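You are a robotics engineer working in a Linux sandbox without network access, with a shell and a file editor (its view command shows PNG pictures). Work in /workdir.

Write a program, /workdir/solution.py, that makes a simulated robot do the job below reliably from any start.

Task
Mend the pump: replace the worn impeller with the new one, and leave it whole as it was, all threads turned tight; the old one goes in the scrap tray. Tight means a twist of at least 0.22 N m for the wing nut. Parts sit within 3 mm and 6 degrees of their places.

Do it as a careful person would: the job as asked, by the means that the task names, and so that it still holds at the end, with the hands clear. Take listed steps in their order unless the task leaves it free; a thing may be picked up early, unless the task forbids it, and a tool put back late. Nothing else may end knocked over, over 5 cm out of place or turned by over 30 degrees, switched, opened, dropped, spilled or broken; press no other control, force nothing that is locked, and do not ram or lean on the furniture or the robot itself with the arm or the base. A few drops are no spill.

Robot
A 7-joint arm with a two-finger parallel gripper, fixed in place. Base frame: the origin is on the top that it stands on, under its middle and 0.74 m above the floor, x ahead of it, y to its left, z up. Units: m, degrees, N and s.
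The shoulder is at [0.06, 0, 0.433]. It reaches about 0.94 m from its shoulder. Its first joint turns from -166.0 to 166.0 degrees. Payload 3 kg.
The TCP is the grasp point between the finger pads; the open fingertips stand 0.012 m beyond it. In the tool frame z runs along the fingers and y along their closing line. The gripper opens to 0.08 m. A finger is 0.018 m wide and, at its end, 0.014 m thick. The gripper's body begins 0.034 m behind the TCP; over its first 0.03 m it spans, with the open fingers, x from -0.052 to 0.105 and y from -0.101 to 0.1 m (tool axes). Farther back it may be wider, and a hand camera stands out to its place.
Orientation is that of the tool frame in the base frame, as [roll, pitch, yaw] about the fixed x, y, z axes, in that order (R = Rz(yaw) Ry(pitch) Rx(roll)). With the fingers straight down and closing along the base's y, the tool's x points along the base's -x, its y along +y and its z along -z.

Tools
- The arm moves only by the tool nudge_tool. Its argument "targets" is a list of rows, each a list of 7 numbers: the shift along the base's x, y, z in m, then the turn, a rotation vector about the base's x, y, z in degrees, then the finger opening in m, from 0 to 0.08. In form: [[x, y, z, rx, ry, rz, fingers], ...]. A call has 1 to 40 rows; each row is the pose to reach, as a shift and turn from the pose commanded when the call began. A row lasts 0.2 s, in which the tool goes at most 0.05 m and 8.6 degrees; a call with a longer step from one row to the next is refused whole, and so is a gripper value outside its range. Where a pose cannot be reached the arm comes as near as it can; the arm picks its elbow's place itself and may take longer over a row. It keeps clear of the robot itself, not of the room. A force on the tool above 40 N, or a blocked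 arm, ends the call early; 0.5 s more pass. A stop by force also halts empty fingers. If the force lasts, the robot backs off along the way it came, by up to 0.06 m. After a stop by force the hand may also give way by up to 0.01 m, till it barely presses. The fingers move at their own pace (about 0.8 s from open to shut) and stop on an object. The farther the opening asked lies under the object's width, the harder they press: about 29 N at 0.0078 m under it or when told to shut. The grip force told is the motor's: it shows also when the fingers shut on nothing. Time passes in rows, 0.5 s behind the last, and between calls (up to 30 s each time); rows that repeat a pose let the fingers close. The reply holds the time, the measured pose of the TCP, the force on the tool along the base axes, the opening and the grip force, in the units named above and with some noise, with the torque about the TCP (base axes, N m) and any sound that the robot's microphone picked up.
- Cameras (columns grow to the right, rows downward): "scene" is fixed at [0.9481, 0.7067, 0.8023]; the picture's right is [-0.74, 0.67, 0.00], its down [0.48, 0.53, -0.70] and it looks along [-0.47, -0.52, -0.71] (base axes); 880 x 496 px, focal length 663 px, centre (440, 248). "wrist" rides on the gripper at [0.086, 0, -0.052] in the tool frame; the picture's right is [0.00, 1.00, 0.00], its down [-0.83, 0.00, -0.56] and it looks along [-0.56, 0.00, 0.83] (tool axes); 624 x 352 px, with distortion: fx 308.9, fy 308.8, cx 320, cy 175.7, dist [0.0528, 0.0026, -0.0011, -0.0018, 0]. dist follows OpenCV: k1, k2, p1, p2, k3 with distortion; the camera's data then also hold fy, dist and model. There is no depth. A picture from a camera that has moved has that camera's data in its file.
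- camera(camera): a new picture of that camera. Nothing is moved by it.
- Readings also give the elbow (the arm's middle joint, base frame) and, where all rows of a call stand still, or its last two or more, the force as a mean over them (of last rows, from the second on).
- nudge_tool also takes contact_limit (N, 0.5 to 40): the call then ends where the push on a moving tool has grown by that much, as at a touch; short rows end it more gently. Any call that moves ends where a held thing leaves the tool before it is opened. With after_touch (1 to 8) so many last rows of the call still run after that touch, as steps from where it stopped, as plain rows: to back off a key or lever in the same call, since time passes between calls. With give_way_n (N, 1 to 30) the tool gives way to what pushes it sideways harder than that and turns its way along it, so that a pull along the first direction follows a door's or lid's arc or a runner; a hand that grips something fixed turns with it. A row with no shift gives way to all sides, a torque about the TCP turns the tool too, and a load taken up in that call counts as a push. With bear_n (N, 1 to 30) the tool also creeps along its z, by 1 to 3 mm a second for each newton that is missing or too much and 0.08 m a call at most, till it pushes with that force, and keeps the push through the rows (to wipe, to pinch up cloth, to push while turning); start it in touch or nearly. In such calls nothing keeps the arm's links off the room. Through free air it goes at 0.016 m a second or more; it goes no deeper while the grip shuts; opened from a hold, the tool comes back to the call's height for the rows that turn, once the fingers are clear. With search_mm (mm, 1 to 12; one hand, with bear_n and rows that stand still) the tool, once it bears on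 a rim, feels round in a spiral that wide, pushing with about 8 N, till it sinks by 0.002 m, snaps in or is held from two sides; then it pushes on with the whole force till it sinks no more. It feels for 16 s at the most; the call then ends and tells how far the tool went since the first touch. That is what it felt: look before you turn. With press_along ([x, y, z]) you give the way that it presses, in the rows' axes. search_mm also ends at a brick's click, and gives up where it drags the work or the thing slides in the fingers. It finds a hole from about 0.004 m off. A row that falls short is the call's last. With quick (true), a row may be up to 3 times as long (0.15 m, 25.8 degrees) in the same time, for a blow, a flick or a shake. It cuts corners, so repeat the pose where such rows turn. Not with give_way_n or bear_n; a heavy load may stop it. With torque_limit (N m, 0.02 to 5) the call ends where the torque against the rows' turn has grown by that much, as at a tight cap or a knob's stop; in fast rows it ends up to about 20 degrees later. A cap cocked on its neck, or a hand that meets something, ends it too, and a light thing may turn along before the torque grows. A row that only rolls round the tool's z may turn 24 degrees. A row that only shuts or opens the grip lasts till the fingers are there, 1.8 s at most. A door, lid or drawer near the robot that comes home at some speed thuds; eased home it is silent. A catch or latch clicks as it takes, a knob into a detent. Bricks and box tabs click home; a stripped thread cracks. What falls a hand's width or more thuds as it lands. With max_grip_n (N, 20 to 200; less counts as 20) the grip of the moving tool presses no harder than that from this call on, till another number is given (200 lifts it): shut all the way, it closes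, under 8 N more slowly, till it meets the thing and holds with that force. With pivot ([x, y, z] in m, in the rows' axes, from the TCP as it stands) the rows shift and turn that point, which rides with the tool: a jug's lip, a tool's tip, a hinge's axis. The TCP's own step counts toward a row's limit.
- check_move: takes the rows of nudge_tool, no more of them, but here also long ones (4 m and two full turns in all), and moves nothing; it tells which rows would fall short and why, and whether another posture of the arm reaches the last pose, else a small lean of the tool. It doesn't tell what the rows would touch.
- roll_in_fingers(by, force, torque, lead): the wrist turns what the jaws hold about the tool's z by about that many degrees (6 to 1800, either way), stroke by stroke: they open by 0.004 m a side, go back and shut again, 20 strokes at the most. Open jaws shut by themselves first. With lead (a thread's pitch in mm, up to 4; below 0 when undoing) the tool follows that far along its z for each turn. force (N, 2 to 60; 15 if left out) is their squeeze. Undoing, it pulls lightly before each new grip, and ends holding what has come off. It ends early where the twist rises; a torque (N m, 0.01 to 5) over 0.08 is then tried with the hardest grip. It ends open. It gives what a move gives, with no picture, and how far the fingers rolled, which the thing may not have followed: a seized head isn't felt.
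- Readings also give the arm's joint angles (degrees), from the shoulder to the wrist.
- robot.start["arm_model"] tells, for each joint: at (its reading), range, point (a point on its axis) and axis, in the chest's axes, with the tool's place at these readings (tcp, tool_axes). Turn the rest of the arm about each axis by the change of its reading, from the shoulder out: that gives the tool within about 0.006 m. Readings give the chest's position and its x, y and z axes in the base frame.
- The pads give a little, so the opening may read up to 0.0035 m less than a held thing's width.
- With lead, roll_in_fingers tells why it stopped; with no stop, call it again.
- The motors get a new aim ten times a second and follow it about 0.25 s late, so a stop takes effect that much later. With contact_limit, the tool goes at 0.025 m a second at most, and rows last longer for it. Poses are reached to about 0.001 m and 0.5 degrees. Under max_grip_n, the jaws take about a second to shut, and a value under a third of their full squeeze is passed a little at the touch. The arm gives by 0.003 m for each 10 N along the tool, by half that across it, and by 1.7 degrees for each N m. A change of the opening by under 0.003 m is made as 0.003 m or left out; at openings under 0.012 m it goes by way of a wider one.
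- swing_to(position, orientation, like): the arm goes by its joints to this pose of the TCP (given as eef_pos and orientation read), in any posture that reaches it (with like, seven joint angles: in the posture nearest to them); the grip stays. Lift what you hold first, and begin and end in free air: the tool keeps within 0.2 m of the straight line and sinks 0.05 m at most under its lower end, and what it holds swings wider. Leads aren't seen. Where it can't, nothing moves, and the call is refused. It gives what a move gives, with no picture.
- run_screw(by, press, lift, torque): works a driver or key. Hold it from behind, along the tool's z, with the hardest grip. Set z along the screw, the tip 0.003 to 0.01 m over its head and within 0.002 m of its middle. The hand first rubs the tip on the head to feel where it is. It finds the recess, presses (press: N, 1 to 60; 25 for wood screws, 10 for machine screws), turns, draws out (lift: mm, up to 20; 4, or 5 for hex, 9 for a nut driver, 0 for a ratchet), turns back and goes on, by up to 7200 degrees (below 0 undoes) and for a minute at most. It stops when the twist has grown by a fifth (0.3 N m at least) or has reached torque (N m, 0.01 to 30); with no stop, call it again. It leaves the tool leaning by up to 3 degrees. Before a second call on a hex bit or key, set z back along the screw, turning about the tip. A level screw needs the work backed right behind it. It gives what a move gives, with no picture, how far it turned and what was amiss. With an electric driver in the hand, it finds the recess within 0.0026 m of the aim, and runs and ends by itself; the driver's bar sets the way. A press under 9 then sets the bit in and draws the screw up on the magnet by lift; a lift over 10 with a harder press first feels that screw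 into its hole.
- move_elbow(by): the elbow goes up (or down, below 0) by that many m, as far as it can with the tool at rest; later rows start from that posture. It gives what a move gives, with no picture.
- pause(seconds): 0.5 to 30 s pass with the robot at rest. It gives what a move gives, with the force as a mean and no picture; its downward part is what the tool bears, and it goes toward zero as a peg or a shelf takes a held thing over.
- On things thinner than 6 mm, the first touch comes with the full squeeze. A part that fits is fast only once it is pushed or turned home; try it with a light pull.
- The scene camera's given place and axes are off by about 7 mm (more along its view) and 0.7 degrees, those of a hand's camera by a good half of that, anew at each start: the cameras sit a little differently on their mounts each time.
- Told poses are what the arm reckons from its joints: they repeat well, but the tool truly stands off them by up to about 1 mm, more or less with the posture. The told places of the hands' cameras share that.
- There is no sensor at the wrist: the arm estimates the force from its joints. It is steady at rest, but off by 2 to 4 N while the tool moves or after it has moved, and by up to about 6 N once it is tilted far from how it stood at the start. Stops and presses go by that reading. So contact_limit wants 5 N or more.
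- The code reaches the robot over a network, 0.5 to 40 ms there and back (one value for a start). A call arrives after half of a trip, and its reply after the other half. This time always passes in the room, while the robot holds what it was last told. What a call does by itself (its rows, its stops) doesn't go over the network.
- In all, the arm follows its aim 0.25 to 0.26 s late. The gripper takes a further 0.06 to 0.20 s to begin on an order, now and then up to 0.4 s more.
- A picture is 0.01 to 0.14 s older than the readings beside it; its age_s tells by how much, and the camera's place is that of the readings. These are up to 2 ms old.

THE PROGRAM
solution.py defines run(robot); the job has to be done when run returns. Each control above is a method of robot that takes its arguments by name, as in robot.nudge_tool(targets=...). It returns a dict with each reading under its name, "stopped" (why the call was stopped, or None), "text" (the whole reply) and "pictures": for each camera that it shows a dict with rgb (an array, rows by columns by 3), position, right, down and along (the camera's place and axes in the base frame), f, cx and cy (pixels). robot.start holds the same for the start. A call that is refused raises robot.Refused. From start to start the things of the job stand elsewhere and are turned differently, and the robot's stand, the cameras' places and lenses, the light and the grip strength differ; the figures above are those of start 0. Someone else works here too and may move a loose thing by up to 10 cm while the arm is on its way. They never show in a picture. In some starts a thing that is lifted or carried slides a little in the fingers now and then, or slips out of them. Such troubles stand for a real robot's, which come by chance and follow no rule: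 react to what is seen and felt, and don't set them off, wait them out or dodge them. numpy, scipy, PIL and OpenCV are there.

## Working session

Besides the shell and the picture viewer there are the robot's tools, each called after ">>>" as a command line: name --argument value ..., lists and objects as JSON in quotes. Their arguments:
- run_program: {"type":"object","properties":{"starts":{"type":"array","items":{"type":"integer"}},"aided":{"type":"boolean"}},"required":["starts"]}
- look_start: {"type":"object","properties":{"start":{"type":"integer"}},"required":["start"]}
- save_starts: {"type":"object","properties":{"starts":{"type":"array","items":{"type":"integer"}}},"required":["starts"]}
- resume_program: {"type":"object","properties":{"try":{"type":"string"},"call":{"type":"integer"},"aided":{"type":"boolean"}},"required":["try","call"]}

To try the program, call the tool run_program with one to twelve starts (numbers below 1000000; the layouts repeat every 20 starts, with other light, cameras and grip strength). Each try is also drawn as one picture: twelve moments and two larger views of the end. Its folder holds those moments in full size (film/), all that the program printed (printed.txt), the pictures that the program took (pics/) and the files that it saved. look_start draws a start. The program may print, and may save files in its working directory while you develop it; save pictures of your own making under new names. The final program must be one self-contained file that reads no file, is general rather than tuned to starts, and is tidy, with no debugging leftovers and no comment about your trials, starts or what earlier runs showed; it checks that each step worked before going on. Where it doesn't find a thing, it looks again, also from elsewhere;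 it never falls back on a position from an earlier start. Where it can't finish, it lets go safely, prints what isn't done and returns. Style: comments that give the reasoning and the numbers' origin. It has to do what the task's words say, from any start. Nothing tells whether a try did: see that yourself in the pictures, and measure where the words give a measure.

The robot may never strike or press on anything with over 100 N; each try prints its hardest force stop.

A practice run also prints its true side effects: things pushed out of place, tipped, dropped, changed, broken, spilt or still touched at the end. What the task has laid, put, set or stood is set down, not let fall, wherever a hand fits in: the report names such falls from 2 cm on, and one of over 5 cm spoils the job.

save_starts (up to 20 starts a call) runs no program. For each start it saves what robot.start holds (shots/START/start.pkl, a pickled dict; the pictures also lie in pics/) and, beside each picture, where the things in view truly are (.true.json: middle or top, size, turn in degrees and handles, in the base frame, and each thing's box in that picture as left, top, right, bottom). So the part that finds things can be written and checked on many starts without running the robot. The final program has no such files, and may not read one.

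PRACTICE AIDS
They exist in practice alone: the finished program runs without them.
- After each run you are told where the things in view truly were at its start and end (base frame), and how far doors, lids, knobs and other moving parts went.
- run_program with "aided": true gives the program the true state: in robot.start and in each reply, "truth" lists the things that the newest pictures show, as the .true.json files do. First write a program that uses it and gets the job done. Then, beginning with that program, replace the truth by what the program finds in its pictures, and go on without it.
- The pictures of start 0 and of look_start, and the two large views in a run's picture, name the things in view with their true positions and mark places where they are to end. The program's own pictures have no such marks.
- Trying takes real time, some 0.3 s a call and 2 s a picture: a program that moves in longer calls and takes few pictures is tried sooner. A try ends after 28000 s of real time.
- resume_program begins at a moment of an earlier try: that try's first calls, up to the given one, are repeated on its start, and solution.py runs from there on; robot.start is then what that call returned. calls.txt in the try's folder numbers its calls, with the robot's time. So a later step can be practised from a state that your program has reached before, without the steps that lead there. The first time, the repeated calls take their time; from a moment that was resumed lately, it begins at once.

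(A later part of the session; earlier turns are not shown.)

```bash
cd /workdir && cat dev/p5_*.py
```

```text
# ---------------------------------------------------------------- the bench

# The board is screwed down along the bench. From its middle, as measured in the scene pictures, it is at least
# this far to the front edge, and to the shelf that overhangs the back.
BENCH_EDGE, SHELF_EDGE = 0.19, -0.45


def stereo_points(first, second):
    """Points in space from two pictures that were taken a few centimetres apart."""
    greys = []
    for picture in (first, second):   # local contrast only, as the hand's shadow moves with it
        grey = np.log(cv2.cvtColor(picture.rgb, cv2.COLOR_RGB2GRAY).astype(np.float32) + 10)
        greys.append(np.clip(128 + 200 * (grey - cv2.GaussianBlur(grey, (0, 0), 12)), 0, 255).astype(np.uint8))
    here = cv2.goodFeaturesToTrack(greys[0], 800, 0.02, 5)
    if here is None:
        return np.zeros((0, 3))
    guess = second.project([first.on_level(pixel, 0.07) for pixel in here]).astype(np.float32).reshape(here.shape)
    there, tracked, _ = cv2.calcOpticalFlowPyrLK(greys[0], greys[1], here, guess, winSize=(13, 13), maxLevel=2,
                                                 flags=cv2.OPTFLOW_USE_INITIAL_FLOW)
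    a, b, base = first.rays(here), second.rays(there), second.camera.p - first.camera.p
    across = np.cross(a, b)
    depth = np.sum(np.cross(base, b) * across, 1) / (np.sum(across * across, 1) + 1e-12)
    points = first.camera.p + depth[:, None] * a
    met = np.linalg.norm(second.project(points) - there[:, 0], axis=1) < 0.7
    return points[met & (depth > 0.08) & (tracked[:, 0] > 0)]


def leaning_face(points):
    """The placard among points in space: a pose on its foot line with z up its face and y out of it,
    and the stretch of x that was seen. None if no leaning plane holds enough of them."""
    if len(points) < 25:
        return None
    trios = points[np.random.default_rng(0).integers(len(points), size=(600, 3))]
    normals = np.cross(trios[:, 1] - trios[:, 0], trios[:, 2] - trios[:, 0])
    normals /= np.linalg.norm(normals, axis=1)[:, None] + 1e-12
    near = np.abs(normals @ points.T - np.sum(normals * trios[:, 0], 1)[:, None]) < 0.006
    face = points[near[np.argmax(near.sum(1) * (np.abs(np.abs(normals[:, 2]) - 0.45) < 0.3))]]
    for _ in range(3):
        if len(face) < 20:
            return None
        middle = face.mean(0)
        out = np.linalg.svd(face - middle, full_matrices=False)[2][2]
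        face = points[np.abs((points - middle) @ out) < 0.007]
    out *= np.sign(out[2])
    along = np.cross(out, UP) / np.hypot(out[0], out[1])
    up = np.cross(along, out)
    pose = Pose(middle - up * middle[2] / up[2], np.c_[along, out, up])
    return pose, np.percentile(pose.inverse()(face)[:, 0], [1, 99])


class Bench:
    """What stands where, kept up to date by looking, and the hand's ways between those things."""

    def __init__(self, arm):
        self.arm = arm
        self.mount = self.white = None
        self.pump = None        # pose under the shaft, x along the hose barbs, with a stud at -y
        self.clamped = True     # whether the yoke and the nuts have to be reckoned with
        self.furniture = [STAND]
        self.lying = []         # the loose things that lie on the bench
        self.tray = Part("scrap tray", TRAY)

    def picture(self):
        return Picture(self.arm.robot.camera(camera="wrist")["pictures"]["wrist"], self.mount, self.white)

    def scene(self):
        return Picture(self.arm.robot.camera(camera="scene")["pictures"]["scene"])

    # -- room

    def obstacles(self, without=None):
        return self.fixtures() + [solid for part in self.lying if part is not without for solid in part.solids()]

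    def fixtures(self):
        things = [*self.furniture,
                  box(self.pump, (-1, 1), (-1, SHELF_EDGE), (0, 0.6)),           # shelf
                  box(self.pump, (-0.1, 0.1), (-0.07, 0.07), (0, BOARD_TOP)),    # board
                  box(self.pump, (-0.052, 0.052), (-0.052, 0.052), (0, 0.026)),  # foot
                  box(self.pump, (-0.087, 0.087), (-0.011, 0.011), (0, 0.046)),  # hose barbs
                  column(self.pump.p, 0.03, 0.118 if self.clamped else 0.093)]
        for angle in STUD_ANGLES:
            spoke = self.pump @ Pose(np.zeros(3), spin(angle))
            stud = spoke([STUD_CIRCLE, 0, 0])
            things += [box(spoke, (-0.04, -0.01), (-0.055, 0.055), (0, 0.061)),   # a side of the flange
                       column(stud, 0.013, 0.061), column(stud, 0.008, 0.094), column(stud, 0.004, 0.112)]
            if self.clamped:
                things += [box(spoke, (0, STUD_CIRCLE), (-0.008, 0.008), (0, 0.101)), column(stud, 0.018, 0.119)]
        return things

    def go(self, goal, low=TRAVEL_Z):
        """To a pose in free air, across at the lowest height from `low` on that leaves the hand room."""
        obstacles = self.obstacles()
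        for z in (low, TRAVEL_Z, 0.21, 0.26, 0.31):
            if z >= low and min(room(q, self.arm.opening, obstacles) for q in self.arm.arc(goal, z)[::-2]) > 0.012:
                break
        self.arm.travel(goal, z)

    def look_from_above(self, place, turn=0.0):
        """A picture from over the placard's top, as nearly straight down as the arm reaches; else None."""
        for lean in (34, 20, 0, -10):
            pose = view(at_height(place, 0), 0.42 / np.cos(np.radians(34 - lean)), bearing(place) + turn, lean)
            if self.arm.kinematics.reaches(pose) and (self.pump is None or room(pose, 0.08, self.fixtures()) > 0.015):
                self.arm.travel(pose, 0.33)
                return self.picture()
        return None

    # -- the first look round

    def pump_in(self, picture, near, reach):
        """The red yoke on its wooden board. Either alone has look-alikes in the room and on the placard."""
        best = (1.15, None)
        for score, yoke in YOKE.search(picture, near, reach, YOKE_SEAT)[:4]:
            for angle in STUD_ANGLES:
                pose = Pose(at_height(yoke.p, 0), spin(yoke.yaw - angle))
                total = score + BOARD.slide(picture, pose, 0.01)[0]
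                if total > best[0]:
                    best = (total, pose)
        return best[1]

    def find_pump(self, scene):
        pump = self.pump_in(scene, SHOULDER, 0.75)
        start = bearing(self.arm.p)
        ring = [SHOULDER + 0.38 * heading(b) for b in sorted(range(-100, 101, 40), key=lambda b: abs(b - start))]
        for place in ([pump.p] if pump else []) + ring:
            picture = self.look_from_above(place)
            pump = picture and self.pump_in(picture, place, 0.3)
            if pump:
                self.white = picture.white
                return pump
        raise Trouble("the pump is not to be seen")

    def survey(self):
        """Find the pump and the placard, and calibrate the hand camera on the yoke. Returns the close views."""
        self.pump = self.find_pump(Picture(self.arm.robot.start["pictures"]["scene"]))
        out = bearing(self.pump.p)
        # Two stereo pairs from above. The way between them also shows how the camera is rolled.
        above = []
        for side in (-0.08, -0.05, 0.05, 0.08):
            self.arm.travel(view(self.pump.p + side * heading(out + 90), 0.42, out, 34), 0.3)
            above.append(self.picture())
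        yoke, _ = YOKE.fit(above, self.pump @ Pose(UP * YOKE_SEAT, spin(STUD_ANGLES[0])))
        # Views from several sides tell the camera's offset from the yoke's.
        close = []
        for turn, lean, further in ((-60, 0, 0.0), (0, 30, 0.0), (60, 0, 0.0), (100, 0, 0.08), (150, 0, 0.0)):
            self.arm.travel(view(yoke.p + further * heading(out), 0.17, out + turn, lean), 0.17)
            close.append(self.picture())
        self.mount, yoke, share = calibrate(above + close, YOKE, yoke)
        if share < 0.4:
            raise Trouble("the views of the yoke don't agree")
        self.pump = Pose(at_height(yoke.p, 0), spin(yoke.yaw - STUD_ANGLES[0]))

        points = np.vstack([stereo_points(*above[:2]), stereo_points(*above[2:])])
        apart = np.linalg.norm(points[:, :2] - self.pump.p[:2], axis=1) > 0.12
        face = leaning_face(points[apart & (points[:, 2] > 0.012) & (points[:, 2] < 0.25)])
        if face:
            # It is an A3 sheet, 0.42 by 0.297, with a blank margin. Where the pictures end it may go on.
            pose, (low, high) = face
            ends = [end if any(q.shows(q.project(pose([end, 0, 0.08])), 12) for q in above) else furthest
                    for end, furthest in ((low - 0.05, min(low, high - 0.42)), (high + 0.05, max(high, low + 0.42)))]
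            self.furniture.append(box(pose, ends, (-0.25, 0.003), (-0.2, 0.3)))
        return above, close

    # -- keeping track of loose things

    def on_bench(self, p):
        """Whether a place is on the bench's free top, not on the board or among the furniture."""
        x, y, _ = self.pump.inverse()(p)
        return (abs(x) > 0.1 or abs(y) > 0.07) and y < BENCH_EDGE and clearance(p + UP * 0.005, self.furniture) > 0

    @staticmethod
    def hidden(p, picture, things):
        """Whether one of these things stands between the camera and a place: what shows there is then a piece of it."""
        way = (picture.camera.p - p) / (picture.camera.p[2] - p[2])
        return clearance(p + np.outer(np.arange(0.008, 0.125, 0.003), way), things) < 0

    def sighted(self, part, picture, near, reach):
        """Whether the picture shows the part within `reach` of a place. If so, its pose is brought up to date."""
        shape = part.shape
        others = [other.pose.p for other in self.lying if other is not part and other.shape is shape]

        def candidates():
            if part.pose is not None:
                yield *shape.slide(picture, part.pose, 0.004), self.fixtures()
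            for score, pose in shape.search(picture, near, reach):
                if self.on_bench(pose.p):
                    yield score, pose, self.obstacles(without=part)

        for score, pose, things in candidates():
            if (score > 0.6 and not self.hidden(pose.p, picture, things)
                    and all(flat_distance(pose.p, p) > 0.012 for p in others)):
                pose, share = shape.fit([picture], pose)
                if share > 0.5:
                    if part.pose is not None and shape.period:   # of the turns that look alike, the least
                        turn = pose.yaw - part.pose.yaw
                        pose = pose.moved(turn=UP * (wrap(turn, shape.period) - turn))
                    part.pose = pose
                    return True
        return False

    def recheck(self, picture):
        """Someone else works here too: follow the things in this picture that have been moved."""
        for part in self.lying:
            if picture.shows(picture.project(part.pose(part.shape.corners))).all():
                self.sighted(part, picture, part.pose.p, 0.12)

    def locate(self, part, near, pictures=()):
        """Find a part anywhere on the bench: in these pictures, else by looking from ever more places."""
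        if not any(self.sighted(part, picture, near, 0.45) for picture in pictures):
            round_pump = [self.pump([x, y, 0]) for x, y in ((0.2, 0), (-0.18, 0), (0, -0.15), (0, 0.12), (0.35, 0),
                                                            (-0.2, 0.12), (-0.2, -0.15), (0.2, -0.2))]
            for place, turn in [(near, 0), (near, 90)] + [(p, turn) for turn in (0, 90) for p in round_pump]:
                picture = self.look_from_above(place, turn)
                if picture and self.sighted(part, picture, place, 0.3):
                    break
            else:
                if not self.sighted(part, self.scene(), near, 0.45):
                    raise Lost(f"the {part.name} is not to be seen")
        if part not in self.lying:
            self.lying.append(part)

    # -- finding what has fallen

    def views(self, place):
        """Pictures of a place from up to three sides, and the points in space that a step aside tells at each."""
        pictures, points, obstacles, target = [], np.zeros((0, 3)), self.obstacles(), at_height(place, 0.03)
        for turn in (-20, 70, 160):
            poses = (view(target, far, bearing(place) + turn, lean) for far in (0.27, 0.36, 0.44) for lean in (8, 25, -12))
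            for pair in ((pose, pose.moved(0.03 * pose.R[:, 1])) for pose in poses):
                if all(self.arm.kinematics.reaches(q) and room(q, 0.08, obstacles) > 0.015 for q in pair):
                    self.go(pair[0], pair[0].p[2])
                    pictures.append(self.picture())
                    self.arm.line(pair[1])
                    points = np.vstack([points, stereo_points(pictures[-1], self.picture())])
                    break
        return pictures, points

    def levels(self, part, place):
        """The heights at which a part may rest in the square about a place."""
        x, y, _ = np.abs(self.pump.inverse()(place))
        on_pump = (CUP_SEAT, part.seat.p[2], part.seat.p[2] + (0.006 if part.shape is NUT else 0.016))
        return [0.0] * int(x > 0.075 or y > 0.045) + [BOARD_TOP] * int(x < 0.125 and y < 0.095) + [
            z for z in on_pump if np.hypot(x, y) < 0.085]

    def fallen_in(self, pictures, points, part, near, others):
        """The best agreement for the part within 0.125 of a place, by these views, and how it lies then."""
        shape, cell, hits = part.shape, 0.05, []
        taken = self.furniture + [solid for other in others for solid in other.solids()]
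        if shape is WORN_IMPELLER:
            # Many edges look like the grey part's, so it is sought among the points that nothing else accounts for.
            # It gives 25 of them or more, and clutter up to 17.
            gaps = np.min([distance(points) for distance in taken + self.fixtures()] + [points[:, 2] - 0.003], axis=0)
            on_shaft = (np.hypot(*(points - self.pump.p)[:, :2].T) < 0.035) & (points[:, 2] > IMPELLER_SEAT + 0.004)
            cloud = shape.cloud(pictures, points[(gaps > 0.004) | on_shaft])
            return (len(cloud) / 60, shape.laid_into(pictures, cloud)) if len(cloud) > 20 else (0, None)
        for square in squares(near, 0.1, cell):
            for place in (at_height(square, z) for z in self.levels(part, square)):
                if sum(shape.coloured(picture, place, cell) for picture in pictures) > 1:
                    hits += [shape.scan(pictures, place, cell, tilt) for tilt in shape.tilts]
        hits = [(score, pose) for score, pose in hits if clearance(shape.middle(pose), taken) > 0.003]
        rated = [(0, 0, None)]
        if shape in (YOKE, IMPELLER):
            score, pose = shape.askew(pictures, near)
            rated.append((score, score, pose))
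        for _, pose in best_first(hits)[:6]:   # most land upright, and flat unless it fits clearly better
            score, leaning = shape.settle(pictures, pose)
            flat = shape.resting(at_height(shape.middle(leaning), pose(shape.corners)[:, 2].min()), leaning.yaw, pose.tilt)
            for score, bonus, found in ((score, 0, leaning), (shape.agreement(pictures, flat)[0], 0.06, flat)):
                rated.append((score + bonus + 0.06 * (pose.tilt < 1), score, found))
        return best_first(rated)[0][1:]

    def find_fallen(self, part, near, others):
        """Bring the pose of a dropped part up to date. It may have rolled, so the search widens."""
        self.arm.rise(TRAVEL_Z)
        self.arm.jaws(0.08)
        hits = [(0.3, None)]
        for place in sorted(squares(at_height(near, 0), 0.2, 0.2), key=lambda p: flat_distance(p, near)):
            place = place + max(0.24 - flat_distance(place, SHOULDER), 0) * heading(bearing(place))   # off the stand
            if SHELF_EDGE + 0.1 < self.pump.inverse()(place)[1] < BENCH_EDGE + 0.1:
                pictures, points = self.views(place)
                for picture in pictures:
                    self.recheck(picture)
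                if len(pictures) > 1:
                    hits.append(self.fallen_in(pictures, points, part, place, others))
                if hits[-1][0] > 0.44:   # the parts agree by about 0.6, clutter by up to 0.4
                    break
        pose = best_first(hits)[0][1]
        if pose is None:
            raise Trouble(f"the {part.name} has fallen and is not to be seen")
        part.pose = pose

    # -- free places

    def taken(self, part):
        """What a part that is set down has to keep off."""
        return self.obstacles(without=part) + [box(self.tray.pose, (-0.075, 0.075), (-0.055, 0.055), (0, 0.03))]

    def free_spots(self, part, waiting=()):
        """Open places on the bench within the upright hand's reach, best first. Larger parts that wait choose before."""
        grid = np.array([[x, y, 0] for x in np.arange(-0.2, 0.4, 0.005) for y in np.arange(-0.25, BENCH_EDGE - 0.025, 0.005)])
        reach = np.linalg.norm((self.pump(grid) - SHOULDER)[:, :2], axis=1)
        grid, reach = (values[(reach > 0.38) & (reach < 0.75)] for values in (grid, reach))
        spots = self.pump(grid)
        things = self.taken(part) + [column(other.pose.p, YOKE.radius, 0.03) for other in self.lying if other.shape is YOKE]
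        free = np.min([distance(spots + UP * 0.003) for distance in things]
                      + [BENCH_EDGE - 0.035 - grid[:, 1], grid[:, 1] + 0.2], axis=0)
        # The hand's body, 0.06 up, wants 0.11 all round in order to turn; and a part should stay in reach if moved.
        overhead = np.min([distance(spots + UP * 0.06) for distance in self.fixtures()], axis=0)
        comfort = (0.5 * np.minimum(overhead, 0.075) + 0.1 * np.minimum(overhead, 0.11)
                   - 0.03 * np.maximum(reach - 0.63, 0) - 0.02 * ((reach < 0.4) | (reach > 0.73))
                   - 0.1 * np.maximum(grid[:, 1] - BENCH_EDGE + 0.145, 0))   # from near the edge it might roll off
        for chooser in sorted([part, *waiting], key=lambda q: -q.shape.radius):
            gap = free - chooser.shape.radius
            for_fingers = max(chooser.opening / 2 + 0.018 - chooser.shape.radius, 0.008)
            worth = np.minimum(gap, for_fingers) + 0.02 * np.minimum(gap, 0.04) + comfort - 0.1 * (gap < 0.004)
            worth[free < min(chooser.shape.radius, 0.03)] = -np.inf   # at need the yoke's arms go between things
            if chooser is part:
                break
            free = np.minimum(free, np.linalg.norm(spots - spots[np.argmax(worth)], axis=1) - chooser.shape.radius)
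        best = []
        while len(best) < 20 and np.isfinite(worth).any():
            best.append(spots[np.argmax(worth)])
            worth[np.linalg.norm(spots - best[-1], axis=1) < 0.025] = -np.inf
        return best
```

```bash
cd /workdir && cat dev/p6_*.py
```

```text
# ---------------------------------------------------------------- picking up and setting down

HOVER = 0.05    # over a grip pose; from there the hand camera has the part in the middle of its picture


def standing(grip, held, floor=0.0):
    """The hand pose raised or lowered till the lowest of these points (tool axes), or a fingertip, meets the floor."""
    return grip.moved(UP * (floor - grip(np.vstack([held, finger_points(0.0)]))[:, 2].min()))


class Hands:
    """Takes parts from the bench and sets them down on it."""

    def __init__(self, arm, bench):
        self.arm, self.bench = arm, bench
        self.reaches = arm.kinematics.reaches
        self.failed = []   # hand poses that have not worked for the part that is being taken

    def close_on(self, part, exact=True):
        """Shut the jaws. True if they hold the part by its flats or, where that isn't asked, at all."""
        arm = self.arm
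        if part.may_wedge:   # the vanes' tips are felt for first, and squeezed fully only if they stand true
            arm.jaws(part.width - 0.005)
        if not part.may_wedge or (part.pose.tilt < 8 and self.holds_true(part)):
            arm.jaws(0.0)
        part.in_hand = arm.pose.inverse() @ part.pose
        part.in_hand.p[1] -= part.shape.middle(part.in_hand)[1]   # they draw it to their middle
        return self.holds_true(part) if exact else arm.width > arm.opening + 0.0025

    def holds_true(self, part):
        return abs(self.arm.width - part.width) < 0.0025

    def let_go(self, part):
        """Open the jaws, note where the part stands, and draw the fingers off it."""
        part.pose, part.in_hand = self.arm.pose @ part.in_hand, None
        self.arm.jaws(part.opening)
        self.arm.rise(self.arm.p[2] + HOVER)

    def untried(self, pose):
        return not any(np.linalg.norm(pose.p - q.p) < 0.005 and np.abs(pose.R - q.R).max() < 0.15 for q in self.failed)

    def true_grip(self, part, obstacles):
        """The upright grip on the part's flats that has room, or None. Among equals it is one that can seat
        the part the way round that it was, and then the nearest to the wrist's present turn."""
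        def rating(gap, grip):
            seats = wrist_is_free(part.seat @ part.pose.inverse() @ grip)
            return min(gap, 0.015) + 0.002 * seats - 1e-6 * abs(wrist_turn(grip) - wrist_turn(self.arm.pose))

        grips = [part.grip(part.pose.yaw + yaw) for yaw in part.yaws]
        gaps = [(room(q, part.opening, obstacles, part.width), q) for q in grips if self.untried(q)]
        return next((q for gap, q in sorted(gaps, key=lambda hit: -rating(*hit)) if gap > 0.004 and self.reaches(q)), None)

    def any_grip(self, part, obstacles):
        """For a part in a corner or out of the upright hand's reach: the roomiest grip at another yaw, leaning,
        or with the wide open jaws off centre. Returns it with its opening."""
        rated, aside = [], 0.036 - max(part.width / 2, min(part.shape.radius, 0.023))
        jaws = ((min(part.opening + 0.01, 0.08), 0, 0.0), (part.opening - 0.004, 0, 0.003),   # opening, offset, drawback
                (0.08, aside, 0.003 + 0.3 * aside), (0.08, -aside, 0.003 + 0.3 * aside))
        for yaw in part.pose.yaw + np.arange(0, 360, 10):
            askew = min(abs(wrap(yaw - part.pose.yaw - true)) for true in part.yaws)
            if part.has_vanes and askew > 11:   # further round, its tips slide off the pads
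                continue
            for lean, (opening, side, drawback) in product((0, 12, -12, 24, -24, 36, 46), jaws):
                # As high as still gives the pads half of the part's side.
                grip = part.grip(yaw, lean).moved(side * heading(yaw + 90) + UP * min(0.2 * part.width, 0.006))
                if self.untried(grip):
                    gap = min(room(grip, opening, obstacles, part.width), 0.012)
                    rated.append((gap - 5e-5 * abs(lean) - 2e-4 * askew - drawback, grip, opening))
        for rating, grip, opening in best_first(rated):
            if rating > -0.015 and self.reaches(grip) and self.reaches(grip.moved(UP * HOVER)):
                return grip, opening
        raise Trouble(f"the hand has no room to take the {part.name}")

    def watch(self, part, pose):
        """A picture from this pose if it shows the part where it was. Otherwise the part is looked for, and None."""
        before = part.pose
        self.bench.go(pose, pose.p[2])
        picture = self.bench.picture()
        self.bench.recheck(picture)
        if not self.bench.sighted(part, picture, before.p, 0.12):
            self.failed += [pose, pose.moved(-UP * HOVER)]
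            self.bench.locate(part, before.p)
        elif flat_distance(before.p, part.pose.p) < 0.006 and abs(wrap(before.yaw - part.pose.yaw)) < 8:
            return picture
        return None

    def counter_view(self, grip, obstacles):
        """A hand pose over the same place, turned as far round as can be: the two views' errors cancel."""
        poses = [hand(grip.p + UP * height, hand_yaw(grip) + turn)
                 for turn in (180, 150, -150, 120, -120, 90, -90) for height in (HOVER, 0.09, 0.14)]
        return [q for q in poses if self.untried(q) and room(q, 0.08, obstacles) > 0.012 and self.reaches(q)][:1]

    def take(self, part):
        """Lift a part from the bench, held true. One that can't be held so is first moved to a free place."""
        arm, bench, self.failed = self.arm, self.bench, []
        for _ in range(10):
            obstacles = bench.obstacles(without=part)
            grip, opening = self.true_grip(part, obstacles), part.opening
            exact = grip is not None
            if not exact:
                grip, opening = self.any_grip(part, obstacles)
            on_part = part.pose.inverse() @ grip
            arm.jaws(0.08)   # the fingers stand out of the picture's way
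            pictures = []
            for pose in (self.counter_view(grip, obstacles) if exact else []) + [grip.moved(UP * HOVER)]:
                pictures.append(self.watch(part, pose))
                if pictures[-1] is None:
                    break
            if pictures[-1] is None:
                continue
            pose, _ = part.shape.fit(pictures, part.pose, (0.02, 0.02, 0.002 * (len(pictures) > 1), 0, 0, 30))
            part.pose = Pose(at_height(pose.p, part.pose.p[2]), pose.R)
            grip = part.pose @ on_part
            arm.jaws(opening)
            if arm.feel_to(grip) or arm.miss(grip) < 0.003:
                if self.close_on(part, exact) and 0.8 * part.width < arm.width < 2.1 * part.shape.radius:
                    bench.lying.remove(part)
                    arm.carrying = True
                    if exact:
                        return
                    self.park(part)
                    continue
                part.in_hand = None
                arm.jaws(opening)
            self.failed.append(grip)
            arm.rise(grip.p[2] + HOVER)
        raise Lost(f"the {part.name} does not lie as it seems to")

    @staticmethod
    def righting_lean(part, grip):
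        """The lean at which to set down a part that was taken so, and how ill that serves: best it stands up,
        next best it lies on its side for another go. The worn impeller may stay as it is."""
        if part.shape is WORN_IMPELLER:
            return 0.0, hand_lean(grip)
        in_hand, rated = grip.inverse() @ part.pose, [(1000.0, hand_lean(grip))]
        for lean in range(-50, 81, 2):   # with the camera lower still, the wrist finds no room
            down = standing(hand(np.zeros(3), 0, lean), in_hand(part.shape.corners))
            if down(HAND_POINTS)[:, 2].min() > 0.0015:
                tilt = (down @ in_hand).tilt
                off = max(tilt, 20) if tilt < part.topple else 90 + abs(tilt - part.shape.tilts[1])
                rated.append((off + 0.03 * abs(lean), lean))
        return min(rated)

    def righting_grips(self, part, obstacles):
        """For a part that has fallen over: (rating, grip, opening, lean to set it down at).
        In a corner the jaws may have to take it askew, or a finger has to push it aside a little."""
        floor = part.pose(part.shape.corners)[:, 2].min()
        leans = range(-40, 57, 4)   # further, the hand's body meets the bench
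        for (point, yaw, opening), lean, askew in product(part.level_holds(), leans, (0, 28, -28)):
            dip = FINGERTIP * np.cos(np.radians(lean)) + 0.009 * abs(np.sin(np.radians(lean)))
            grip = hand(at_height(point, max(point[2], floor + dip + 0.001)), yaw + askew, lean)
            gap = room(grip, opening, obstacles, opening - 0.015)
            if self.untried(grip) and gap > -0.004 and self.reaches(grip) and self.reaches(grip.moved(UP * HOVER)):
                off, then = (150.0, lean) if askew else self.righting_lean(part, grip)
                effort = 0.03 * abs(lean) + 200 * np.linalg.norm(point - part.shape.middle(part.pose))
                yield 500 * min(gap, 0.005) - 200 * (gap < 0.001) - off - effort, grip, opening, then

    def grab(self, part):
        """Take hold of a fallen part as it lies. Returns the lean to set it down at, or None if the jaws missed it."""
        arm = self.arm
        obstacles = self.bench.obstacles(without=part) + (part.arms() if part.shape is YOKE else [])
        grips = best_first(self.righting_grips(part, obstacles)) if part.pose.tilt > 20 else []
        if grips:
            _, grip, opening, lean = grips[0]
        else:
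            grip, opening = self.any_grip(part, obstacles)
            lean = hand_lean(grip)
        arm.jaws(opening)
        self.bench.go(grip.moved(UP * HOVER))
        if (arm.feel_to(grip) or arm.miss(grip) < 0.006) and self.close_on(part, exact=False):
            arm.carrying = True
            return lean
        part.in_hand = None
        self.failed.append(grip)
        arm.jaws(opening)
        arm.rise(grip.p[2] + HOVER)
        return None

    def feel_top(self, part):
        """How much higher than its pose says the shut fingertips find the middle of a part's top."""
        arm = self.arm
        top = part.pose.p + UP * (part.shape.height + FINGERTIP)
        arm.jaws(0.0)
        if flat_distance(arm.p, top) > 0.003:
            self.bench.go(hand(top + UP * HOVER, bearing(top) + 45))
        arm.line(arm.at_height(top[2] + 0.016))
        arm.lower(top[2] - 0.01, 0.001)
        higher = arm.p[2] - top[2]
        arm.rise(top[2] + 0.03)
        return higher

    def set_down(self, part, grip, slack=0.0):
        """From over this hand pose, lower the part till it stands, and let go. False if it meets no ground there."""
        arm = self.arm
        arm.line(grip.moved(UP * (0.018 + slack)))
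        # It may have slid down in the fingers by some millimetres; a higher touch is on some other thing.
        if not arm.lower(0.005) or arm.p[2] > grip.p[2] + 0.009 + slack:
            return False
        self.let_go(part)
        return True

    def gap_round(self, part, grip):
        """The gap between the held part and other things, with the hand at this pose."""
        points = np.vstack([part.shape.corners * [share, share, 1] for share in (1, 0.6, 0.3)])
        return clearance((grip @ part.in_hand)(points), self.bench.taken(part))

    def parking(self, part, waiting, lean, tried=()):
        """The hand pose that sets the held part down where the hand can take it again, best from many sides."""
        arm, obstacles = self.arm, self.bench.obstacles()
        best = (0, None)
        for spot in self.bench.free_spots(part, waiting):
            if any(flat_distance(spot, p) < 0.02 for p in tried):
                continue
            rated = []
            for yaw in bearing(spot) + np.arange(-90, 200, 15):
                grip = standing(hand(spot, yaw, lean), part.in_hand(part.shape.corners))
                again, lies = hand(spot + UP * part.grip_z, yaw), grip @ part.in_hand
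                if lies.tilt > part.topple:   # to stand it up next, the hand has to lean as far as its camera lets it
                    again = hand(spot + UP * 0.02, angle_of(lies.p - grip.p), -34)
                gap = min(room(q, part.opening, obstacles) for q in (grip, again))
                if gap > 0.001 and self.gap_round(part, grip) > 0.003 and self.reaches(again) and self.reaches(grip):
                    rated.append((min(gap, 0.015) + min(self.gap_round(part, grip), 0.02)
                                  - 1e-6 * abs(wrist_turn(grip) - wrist_turn(arm.pose)), grip))
            if len(rated) > best[0]:
                best = (len(rated), max(rated, key=lambda hit: hit[0])[1])
            if best[0] >= 12:
                break
        if best[1] is None:
            raise Trouble(f"there is no room for the {part.name} on the bench")
        return best[1]

    def park(self, part, waiting=(), lean=None):
        """Set the held part down at a free place on the bench, with this lean or the one that the hand has."""
        bench, tried = self.bench, []
        lean = hand_lean(self.arm.pose) if lean is None else lean
        for _ in range(6):
            grip = self.parking(part, waiting, lean, tried)
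            gap = room(grip, part.opening, bench.obstacles())
            z = TRAVEL_Z + max(grip.p[2] - 0.028, 0)   # higher for what hangs lower than the cup does
            bench.go(Pose(at_height(grip.p, z), grip.R), z)
            bench.recheck(bench.picture())
            if self.gap_round(part, grip) < 0.003 or room(grip, part.opening, bench.obstacles()) < min(gap, 0.01) - 0.003:
                continue   # something has been moved there meanwhile
            # Early touches at several places mean that it sits lower in the fingers than it did.
            if self.set_down(part, grip, 0.005 * len(tried)):
                part.pose = Pose(at_height(part.pose.p, 0), spin(part.pose.yaw))
                bench.lying.append(part)
                return
            tried.append(grip.p)
        raise Trouble(f"the {part.name} could not be set down")
```

```bash
cd /workdir && cat dev/p7_*.py
```

```text
# ---------------------------------------------------------------- the job

PITCH = 0.001             # of the studs' thread
THREAD = 6 * 360.0        # degrees from its start to the seat
WINGS = 22.5              # the hub's flats lie this far from the wings
STROKE = (-45.0, 135.0)   # the half turn in the middle of the wrist's range
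TIGHT = 0.55              # N m: the 0.22 that is asked, and three times the reading's scatter


class Job:
    def __init__(self, robot):
        self.arm = Arm(robot)
        self.bench = Bench(self.arm)
        self.hands = Hands(self.arm, self.bench)
        self.nuts = [wing_nut(f"{place} wing nut") for place in ("first", "second", "third")]
        self.yoke = Part("yoke", YOKE, 0.0231, 0.044, 0.021, range(0, 360, 30))            # held by its knob
        self.cup = Part("cup", CUP, 0.0578, 0.075, 0.028, range(30, 360, 60), push=15)     # between the posts
        self.worn, self.new = impeller("worn impeller", WORN_IMPELLER, 0.054), impeller("new impeller", IMPELLER, 0.06)
        self.parts = (*self.nuts, self.yoke, self.cup, self.worn, self.new)

    def steps(self):
        def each(words, action, parts):
            return [(words.format(part.name), partial(self.despite_slips, action, part)) for part in parts]
        return ([("find the pump, the tray and the new impeller", self.look_round)]
                + each("take off the {}", self.take_off, [*self.nuts, self.yoke, self.cup])
                + each("put the {} in the scrap tray", self.scrap, [self.worn])
                + each("fit the {}", self.fit, [self.new, self.cup, self.yoke])
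                + each("tighten the {}", self.do_up, self.nuts))

    def look_round(self):
        bench = self.bench
        above, close = bench.survey()
        for part, seat, angle in ((self.cup, CUP_SEAT, 0), (self.yoke, YOKE_SEAT, STUD_ANGLES[0])):
            part.pose = part.seat = bench.pump @ Pose(UP * seat, spin(angle))
        for nut, angle in zip(self.nuts, STUD_ANGLES):
            nut.pose = nut.seat = NUT.turned(close, bench.pump @ Pose(STUD_CIRCLE * heading(angle) + UP * NUT_SEAT))
        pictures = [above[0], above[3], close[3], close[0], bench.scene()]
        for part in (bench.tray, self.new):
            bench.locate(part, bench.pump.p, pictures)
            bench.locate(part, part.pose.p)   # again from over it: a glimpse or the far camera may be 0.01 off

    def inspect(self, place):
        """Two close pictures of a place on the pump."""
        pictures = []
        self.arm.jaws(0.08)
        for turn, lean in ((0, 15), (80, 0)):
            self.bench.go(view(place, 0.17, bearing(place) + turn, lean))
            pictures.append(self.bench.picture())
        return pictures

    def despite_slips(self, action, part):
        """Do a step. If the part is lost on the way, find it and go on from where it lies."""
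        while True:
            try:
                return action(part)
            except Lost:
                if self.arm.carrying:   # it is some other thing that is missing
                    raise
                self.find_again(part)

    def find_again(self, part):
        arm, bench = self.arm, self.bench
        last, part.in_hand = arm.pose @ part.in_hand if part.in_hand else part.pose, None
        part.searches += 1
        if part.searches > 20:   # to stand it up after a fall takes two to four
            raise Trouble(f"the {part.name} has fallen and can't be taken up")
        if part in bench.lying:
            bench.lying.remove(part)
        elif part.shape in (NUT, CUP) and flat_distance(last.p, part.seat.p) < 0.06:
            # It may have dropped back on its stud or seat, where it is felt better than seen.
            part.pose = Pose(part.seat.p + UP * PITCH * THREAD / 360 * (part.shape is NUT), spin(last.yaw))
            if self.reach_for(part, self.grips_on_pump(part)[0]):
                self.hands.let_go(part)
                return
        bench.find_fallen(part, last.p, [other for other in (*self.parts, bench.tray) if other.pose and other is not part])
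        if part is self.cup and part.pose.tilt < TOPPLE and self.hands.feel_top(part) < -0.008:   # its mouth is up
            part.turn_over()
        if part.has_vanes and part.pose.tilt > 90:   # its two ends are alike
            part.turn_over()
        if part is not self.worn and part.pose.tilt < 8 and part.pose.p[2] < 0.003:
            part.pose = Pose(at_height(part.pose.p, 0), spin(part.pose.yaw))
            bench.lying.append(part)

    # -- taking apart

    def reach_for(self, part, grip):
        """Take hold of a part that sits on the pump. False, with the hand drawn back, if it isn't felt there."""
        arm = self.arm
        arm.jaws(part.opening)
        self.bench.go(grip.moved(UP * 0.035))
        if arm.feel_to(grip) and self.hands.close_on(part):
            return True
        part.in_hand = None
        arm.jaws(part.opening)
        arm.rise(grip.p[2] + 0.035)
        return False

    def draw_off(self, part):
        """Draw the held part straight off its seat. Where it binds, it is rocked a little about its axis."""
        arm = self.arm
        clear = arm.aim.p[2] + 0.035
        arm.carrying = True
        for rock in (2, -4, 4, -2, 0):
            if not arm.line(arm.at_height(clear), 0.002, contact_limit=30):
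                return
            arm.roll(rock)
        raise Trouble(f"the {part.name} does not come off")

    def grips_on_pump(self, part):
        if part.shape is NUT:
            return [part.grip(bearing(part.pose.p) + self.stroke_start(part.pose.p, part.pose.yaw, 1))] * 2
        return sorted((part.grip(part.pose.yaw + yaw) for yaw in part.yaws), key=lambda q: abs(wrist_turn(q) - 45))[:3]

    def lift_off(self, part):
        if not any(self.reach_for(part, grip) for grip in self.grips_on_pump(part)):
            raise Lost(f"the fingers do not get hold of the {part.name}")
        if part.shape is NUT:
            self.unscrew(part, part.pose is part.seat)
        else:
            self.draw_off(part)
        if part is self.yoke:
            self.bench.clamped = False

    def pick_up(self, part):
        """Get the part into the fingers from wherever it is. One that has fallen is first stood up on the bench."""
        hands = self.hands
        hands.failed = []
        while True:
            if part in self.bench.lying:
                return hands.take(part)
            if flat_distance(part.pose.p, part.seat.p) < 0.008 and part.pose.tilt < 25:
                return self.lift_off(part)
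            if part is self.worn and len(hands.failed) > 2 and self.in_tray(part):
                return None   # it has slipped into a corner of the tray, and more tries would only push that about
            lean = hands.grab(part)
            if lean is not None:
                if part is self.worn:
                    return None
                hands.park(part, self.large_ones_on_pump(part), lean)
            self.find_again(part)

    def large_ones_on_pump(self, but):
        return [part for part in (self.yoke, self.cup) if part is not but and part not in self.bench.lying]

    def take_off(self, part):
        self.pick_up(part)
        self.hands.park(part, self.large_ones_on_pump(part))

    def scrap(self, worn):
        bench = self.bench
        if worn.pose is None:
            # The new one goes on the shaft's flats as the worn one comes off them.
            seat = bench.pump @ Pose(UP * IMPELLER_SEAT)
            worn.pose = worn.seat = self.new.seat = IMPELLER.turned(self.inspect(seat.p), seat)
        self.pick_up(worn)
        if worn.in_hand:
            self.put_in_tray(worn)
            if worn.shape.slide(self.look_into_tray(self.arm.aim), worn.pose, 0.02)[0] < 0.4:   # it matches by about 0.75
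                self.find_again(worn)
        if not self.in_tray(worn):
            raise Lost("the worn impeller is not in the tray")

    def in_tray(self, part):
        return np.all(np.abs(self.bench.tray.pose.inverse()(part.shape.middle(part.pose))) < (0.068, 0.048, 0.034))

    def look_into_tray(self, grip):
        """A picture from over this hand pose, and if the arm allows a little short of it, to see the whole tray."""
        over = Pose(at_height(grip.p, 0.19), grip.R)
        short = over.moved(-0.035 * heading(hand_yaw(grip)))
        self.bench.go(short if self.arm.kinematics.reaches(short) else over)
        return self.bench.picture()

    def put_in_tray(self, part):
        bench = self.bench
        for attempt in range(5):
            before = bench.tray.pose
            grip = self.grip_in_tray(part)
            bench.locate(bench.tray, before.p, [self.look_into_tray(grip)])
            if flat_distance(before.p, bench.tray.pose.p) < 0.008:
                bench.go(Pose(at_height(grip.p, 0.19), grip.R))
                if self.hands.set_down(part, grip, 0.005 * attempt):
                    return
        raise Trouble(f"the {part.name} could not be set down in the tray")

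    def grip_in_tray(self, part):
        """The hand pose that stands the held part in the tray, as upright as the arm's reach allows."""
        held = part.in_hand(part.shape.corners)
        tray, obstacles = self.bench.tray.pose, self.bench.obstacles()
        places = sorted(((x, y) for x in (0, -0.02, 0.02, -0.035, 0.035) for y in (0, -0.015, 0.015)), key=np.linalg.norm)
        for lean in (0, 8, 16, 24, 32):
            for x, y in places:
                p = tray([x, y, 0])
                # Leaning with the camera inward, the fingers point away from the arm and reach further.
                for turn in (180, 150, 200) if lean else (0, 45, -45, 90, 180):
                    grip = standing(hand(p, bearing(p) + turn, lean), held, TRAY_FLOOR)
                    if room(grip, part.opening, obstacles) > 0.006 and self.arm.kinematics.reaches(grip):
                        return grip
        raise Trouble("the scrap tray is out of reach")

    # -- the wing nuts

    def stroke_start(self, p, wings, way):
        """The wrist's turn for the longest stroke this way (1 undoes). The hand takes the flats that lie ahead
        of the wings, so that if the hub slips the wings soon bear on the fingers."""
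        return STROKE[way < 0] + way * ((way * (wings - bearing(p) - STROKE[way < 0]) + WINGS + 10) % 180 - 10)

    def regrip(self, nut, way, z):
        """Let go of the nut on its stud, turn back, and take it again with the TCP at this height."""
        arm = self.arm
        wings = (arm.pose @ nut.in_hand).yaw
        grip = hand(at_height(nut.seat.p, z), bearing(nut.seat.p) + self.stroke_start(nut.seat.p, wings, way))
        for lift in (0.004, 0.024):   # the fingertips pass over the yoke, or if that fails over the wings too
            arm.jaws(nut.opening)
            arm.line(arm.at_height(z + lift), rest=0)
            stopped = arm.roll(wrist_turn(grip) - wrist_turn(arm.aim)) or arm.line(grip, 0.005)
            nut.pose = Pose(grip.p - UP * nut.grip_z, spin(arm.yaw - way * WINGS))
            if not stopped and self.hands.close_on(nut):
                return
        raise Trouble(f"the {nut.name} is not between the fingers")

    def lifts(self):
        """Whether the held nut follows a light pull: 0.003 m is 10 N if it doesn't."""
        z = self.arm.p[2]
        self.arm.shift(UP * 0.003, rest=1)
        follows = self.arm.p[2] - z > 0.0017
        self.arm.shift(-UP * 0.003, rest=1)
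        return follows

    def unscrew(self, nut, tight):
        """Turn the held nut, half a turn a stroke, till it comes off. One that merely lies on the thread's start
        jams if it is turned back, so each stroke that may be the last is preceded by a pull."""
        arm = self.arm
        for stroke in range(30):
            may_be_off = not tight or stroke > 9
            if may_be_off and self.lifts():
                return self.draw_off(nut)
            if arm.roll(STROKE[1] - wrist_turn(arm.pose), PITCH, **({"torque_limit": 0.6} if may_be_off else {})):
                arm.roll(-10, PITCH)
            if may_be_off and self.lifts():
                return self.draw_off(nut)
            self.regrip(nut, 1, min(arm.aim.p[2], nut.seat.p[2] + nut.grip_z + PITCH * THREAD / 360))
        raise Trouble(f"the {nut.name} does not come off")

    def start_thread(self, nut):
        """Put the held nut on its stud and turn it till the thread holds it. Returns the degrees turned, or 0."""
        arm = self.arm
        on_thread = nut.seat.p[2] + nut.grip_z + PITCH * THREAD / 360   # the stud's plain tip stands 0.005 higher
        over = hand(at_height(nut.seat.p, on_thread + 0.016), bearing(nut.seat.p) + 180)
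        self.bench.go(over)
        for search in (False, True, True):
            if not self.hands.holds_true(nut) or not arm.lower(on_thread - 0.003):
                break
            if search or arm.p[2] > on_thread + 0.002:
                arm.shift(rest=2, bear_n=6, search_mm=3)
            arm.shift(UP * (arm.p[2] - 0.0015 - arm.aim.p[2]))
            start = wrist_turn(arm.pose)
            arm.roll(STROKE[0] - start, PITCH, step=15, torque_limit=0.45)
            arm.shift(UP * (arm.p[2] - arm.aim.p[2]))
            if not self.lifts():
                arm.carrying = False
                return start - wrist_turn(arm.pose)
            arm.rise(over.p[2])
            arm.roll(wrist_turn(over) - wrist_turn(arm.pose))
            arm.line(over)
        arm.rise(over.p[2])
        return 0.0

    def tighten(self, nut, most):
        """Turn on by `most` degrees in small steps, till the nut is tight. On its seat the hub first slips in the
        fingers; then the wings bear, at 0.2 N m a degree, and prise the jaws a little apart."""
        arm = self.arm
        end = wrist_turn(arm.aim) - most
        while wrist_turn(arm.aim) > end:
            arm.roll(-1.0 if arm.twist > 0.3 else -2.5, PITCH)
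            if arm.twist > TIGHT * (1.0 if arm.width > nut.width + 0.0005 else 1.4):
                return True
        return False

    def run_down(self, nut, turned):
        """Turn the started nut to its seat and tight. Returns all the degrees that it took."""
        arm = self.arm
        for _ in range(30):
            self.regrip(nut, -1, nut.seat.p[2] + nut.grip_z + 0.0012)
            start = wrist_turn(arm.pose)
            # A stop by torque comes a quarter of a second late; so the last tenth of a turn is felt for.
            free = min(start - STROKE[0], THREAD - 36 - turned)
            stopped = free > 0 and arm.roll(-free, PITCH, step=23 if turned < 0.7 * THREAD else 12, torque_limit=0.45)
            tight = (stopped or free < start - STROKE[0]) and self.tighten(nut, 20 if stopped else wrist_turn(arm.pose) + 90)
            turned += start - wrist_turn(arm.pose)
            if tight:
                return turned
            if turned > 1.5 * THREAD:
                break
        raise Trouble(f"the {nut.name} does not get tight")

    def do_up(self, nut):
        for _ in range(4):
            self.pick_up(nut)
            turned = self.start_thread(nut)
            if turned:
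                if self.run_down(nut, turned) > 0.8 * THREAD:
                    self.hands.let_go(nut)
                    return
                self.regrip(nut, 1, nut.seat.p[2] + nut.grip_z + 0.003)   # tight too early: it sits askew
                self.unscrew(nut, False)
            self.hands.park(nut)
        raise Trouble(f"the {nut.name} does not run down its stud")

    # -- putting together

    def insert(self, part):
        """Lower the held part on to its seat. True if it went down."""
        arm = self.arm
        turns = sorted(range(0, 360, part.shape.period or 60), key=lambda turn: abs(wrap(turn)))
        grips = [part.seat.moved(turn=UP * turn) @ part.in_hand.inverse() for turn in turns]
        grips = [hand(q.p, hand_yaw(q)) for q in grips]
        grip = next(q for q in grips if wrist_is_free(q))
        over = grip.moved(UP * 0.036)
        self.bench.go(over)
        # Caught on the studs or the shaft, it stands 0.018 too high or more. Less may be from sliding in the fingers.
        for turn in (0, 3, -3, 7, -7, 0):
            arm.lower(grip.p[2] - 0.003)
            if arm.p[2] > grip.p[2] + 0.002:
                arm.press(part.push)
            for _ in range(2):
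                if arm.p[2] > grip.p[2] + 0.003:
                    arm.ease_in(min(part.push, 18))
                    arm.lower(grip.p[2] - 0.003)
            if arm.p[2] < grip.p[2] + 0.011:
                arm.press(part.push)
                return True
            arm.rise(over.p[2])
            arm.line(over.moved(turn=UP * turn))
        return False

    def seated(self, part):
        """Whether the part that was let go sits in its place. If not, its pose tells where it is."""
        arm, seat = self.arm, part.seat
        if part is self.cup:   # its colour is too like the pump's, so the fingertips feel for its top
            part.pose = seat
            part.pose = seat.moved(UP * self.hands.feel_top(part))
        else:
            pose, share = part.shape.fit(self.inspect(seat.p), seat, (0.003, 0.003, 0.005, 3, 3, 5))
            if share < 0.5:
                return False
            part.pose = pose
        off = Rot.from_matrix(part.pose.R @ seat.R.T).magnitude()
        return np.linalg.norm(part.pose.p - seat.p) < 0.0025 and np.degrees(off) < 5

    def fit(self, part):
        for _ in range(6):
            self.pick_up(part)
            if self.insert(part):
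                self.hands.let_go(part)
                if self.seated(part):
                    self.bench.clamped = part is self.yoke
                    return
                self.lift_off(part)
            self.hands.park(part)
        raise Trouble(f"the {part.name} does not go on to its seat")

    # -- the end

    def stand_back(self):
        """Set down what is still carried, let go of what is fast, and take the hand away."""
        arm = self.arm
        for part in self.parts:
            if part.in_hand and not arm.carrying:
                self.hands.let_go(part)
            elif part.in_hand:
                try:
                    self.hands.park(part)
                except Trouble:
                    if arm.carrying:
                        self.put_in_tray(part)
        arm.rise(0.25)


def run(robot):
    job = Job(robot)
    steps = job.steps()
    try:
        while steps:
            steps[0][1]()
            steps.pop(0)
        print("The pump is mended.")
    except (Trouble, robot.Refused) as trouble:
        print(f"Stopped: {trouble}. Not done: {'; '.join(name for name, _ in steps)}.")
    try:
        job.stand_back()
    except (Trouble, robot.Refused) as trouble:
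        print(f"The hand could not be taken clear: {trouble}.")
```

```bash
cd /workdir && ls; d=$(ls -d */028_start100* tries/028_start100* 028_start100* 2>/dev/null | head -1); echo $d; ls $d | head -20; cat dev/pm.py; cat dev/lg.py; cat dev/hooks.py
```

```text
dev
log.txt
pics
runs
shots
solution.py
start0
runs/028_start100
aims.txt
c0003.pkl
c0006.pkl
c0009.pkl
c0012.pkl
c0015.pkl
c0018.pkl
c0021.pkl
c0024.pkl
c0027.pkl
c0030.pkl
c0031.pkl
c0035.pkl
c0038.pkl
c0134.pkl
c0235.pkl
c0337.pkl
c0353.pkl
c0369.pkl
c0379.pkl
import sys,cv2,numpy as np,pickle
# pm.py out cols scale pkl...
out,cols,sc=sys.argv[1],int(sys.argv[2]),float(sys.argv[3])
ims=[]
for f in sys.argv[4:]:
    crop=None
    if ':' in f:
        f,c=f.split(':'); crop=list(map(int,c.split(',')))
    im=np.ascontiguousarray(pickle.load(open(f,'rb'))['pic']['rgb'][...,::-1])
    if crop: im=im[crop[1]:crop[3],crop[0]:crop[2]]
    im=cv2.resize(im,None,fx=sc,fy=sc,interpolation=cv2.INTER_CUBIC if sc>1 else cv2.INTER_AREA)
    cv2.putText(im,'/'.join(f.split('/')[-2:])[-34:],(3,12),0,0.42,(0,255,0),1)
    ims.append(im)
h=max(i.shape[0] for i in ims);w=max(i.shape[1] for i in ims)
rows=(len(ims)+cols-1)//cols
W=np.zeros((rows*h,cols*w,3),np.uint8)
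for k,i in enumerate(ims): W[k//cols*h:k//cols*h+i.shape[0],k%cols*w:k%cols*w+i.shape[1]]=i
cv2.imwrite(out,W)
import sys,re
# lg.py run from to : compact view of a log
run,a,b=sys.argv[1],int(sys.argv[2]),int(sys.argv[3]); pat=sys.argv[4] if len(sys.argv)>4 else None
n=0
for l in open(f'/workdir/runs/{run}/log.txt'):
    m=re.match(r'(\d+) ',l)
    if m: n=int(m.group(1))
    if not a<=n<=b: continue
    l=l.rstrip()
    l=re.sub(r'stops so far: \d+, the hardest at \d+ N','',l); l=re.sub(r'; the commanded pose.*?(got|one)','',l)
    l=l.replace('the force on the tool changed by as much as was asked','TOUCH').replace('stopped in row ','@').replace('<g<','<').replace("{'contact_limit': 7}",'').replace('np.float64','').replace('the torque grew by the amount asked','TORQUE').replace('wrist picture<','')
    if pat and not re.search(pat,l): continue
    print(l[:int(sys.argv[5]) if len(sys.argv)>5 else 210])


# ================= practice only
import pickle, sys
_log = open('log.txt', 'w')
def log(*a):
    print(*a, file=_log); _log.flush()
_n = [0, 0]; _seen = set()
def _where():
    f = sys._getframe(2); names = []
    while f and f.f_code.co_name != 'run' and len(names) < 9:
        if f.f_code.co_name not in ('call', 'shift', 'line', 'send', 'follow', '<listcomp>', '<genexpr>', '_call', '_camera', '_snd', 'g', 'despite_slips'): names.append(f.f_code.co_name)
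        f = f.f_back
    return '<'.join(names[:4])
class _Robot:
    def __init__(s, r): s._r = r; s.start = r.start; s.Refused = r.Refused; s.truth = r.start.get('truth'); s.last = r.start
    def __getattr__(s, name):
        def _call(**k):
            try: l = getattr(s._r, name)(**k)
            except s._r.Refused as e:
                log('REFUSED', name, _where(), str(e)[:200]); raise
            _n[0] += 1
            if name == 'camera':
                s.truth = l.get('truth')
                pickle.dump({'pic': l['pictures'][k['camera']], 'p': np.array(s.last['eef_pos']), 'R': Rot.from_euler('xyz', s.last['orientation'], degrees=True).as_matrix(), 'truth': l.get('truth'), 'w': s.last['width'], 'where': _where()}, open('c%04d.pkl' % _n[0], 'wb'))
                new = []
                for t in l.get('truth') or []:
                    key = (t['name'][:12], tuple(round(v * 1000) for v in t.get('centre') or t.get('top') or []), t.get('yaw'), t.get('tilt'))
                    if key not in _seen: _seen.add(key); new.append('%s%s y%s t%s' % key)
                log(_n[0], 'PIC', k['camera'], _where(), *new); return l
            s.last = l
            known = ('time', 'eef_pos', 'orientation', 'contact_force', 'torque', 'width', 'finger_force', 'joint angles', 'elbow', 'chest position', 'chest axes', 'mean force', "joints allow a turn about the tool's z of")
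            x = [x[:160] for x in l['text'].split('\n') if x.split(':')[0] not in known and x.strip()]
            H = Pose(l['eef_pos'], Rot.from_euler('xyz', l['orientation'], degrees=True).as_matrix())
            log(_n[0], '%.0fs' % l['time'], _where(), np.round(H.p * 1000, 1).tolist(), 'y%.1f l%.0f' % (wrap(hand_yaw(H)), hand_lean(H)), 'F', np.round(l.get('mean force') or l['contact_force']).astype(int).tolist(), 'T', l['torque'][2], 'w%.1f' % (l['width'] * 1000), 'j', [int(v) for v in l['joint angles'][3:]], {a: b for a, b in k.items() if a not in ('targets', 'max_grip_n')} or '', *x)
            return l
        return _call
_run = run
def run(robot):
    try: _run(_Robot(robot))
    except Exception as e:
        import traceback; log(traceback.format_exc()); print('CRASH', repr(e)[:150])

def _trace(cls, name, show):
    f = getattr(cls, name)
    def g(self, *a, **k):
        r = f(self, *a, **k); log('   >>', name, show(self, r, *a)); return r
    setattr(cls, name, g)
_pp = lambda q: None if q is None else '%s y%.1f' % (np.round(q.p * 1000, 1).tolist(), q.yaw)
_trace(Hands, 'close_on', lambda s, r, p, *a: (p.name, r, _pp(p.pose), np.round(p.in_hand.p * 1000, 1).tolist()))
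_trace(Bench, 'locate', lambda s, r, p, *a: (p.name, _pp(p.pose)))
_trace(Bench, 'survey', lambda s, r: (_pp(s.pump), len(s.furniture)))
_trace(Hands, 'watch', lambda s, r, p, q: (p.name, r is not None, _pp(p.pose)))
_trace(Job, 'seated', lambda s, r, p: (p.name, bool(r), np.round((p.pose.p - p.seat.p) * 1000, 1).tolist(), round(wrap(p.pose.yaw - p.seat.yaw), 1), round(p.pose.tilt, 1)))
_trace(Job, 'run_down', lambda s, r, p, t: (p.name, round(r / 360, 3), s.arm.twist, s.arm.width))
_trace(Job, 'find_again', lambda s, r, p: (p.name, _pp(p.pose), round(p.pose.tilt), p in s.bench.lying))
_trace(Hands, 'grab', lambda s, r, p: (p.name, r))
_trace(Job, 'start_thread', lambda s, r, p: (p.name, round(r)))
_trace(Job, 'insert', lambda s, r, p: (p.name, r))
_trace(Hands, 'park', lambda s, r, p, *a: (p.name, _pp(p.pose)))
_arm = []
_init = Arm.__init__
def _ini(self, r): _init(self, r); _arm.append(self)
Arm.__init__ = _ini
_send = Arm.send
def _snd(self, rows, **o):
    try: r = _send(self, rows, **o)
    except Lost: log('   >> SLIPPED'); raise
    _aims.write('%d %s %s\n' % (_n[0], ' '.join('%.2f' % v for v in (self.p - self.aim.p) * 1000), 'S' if r else 'O' if o else 'F')); _aims.flush()
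    return r
Arm.send = _snd
_aims = open('aims.txt', 'w')
_trace(Bench, 'fallen_in', lambda s, r, pics, pts, p, near, o: (p.name, round(float(r[0]), 2), _pp(r[1]), r[1] and round(r[1].tilt), len(pts)))
_slide = Shape.slide
def _sl(self, picture, pose, reach):
    r = _slide(self, picture, pose, reach)
    if self is WORN_IMPELLER: log('   >> worn slide', round(r[0], 2), _pp(pose), _pp(r[1]))
    return r
Shape.slide = _sl
```

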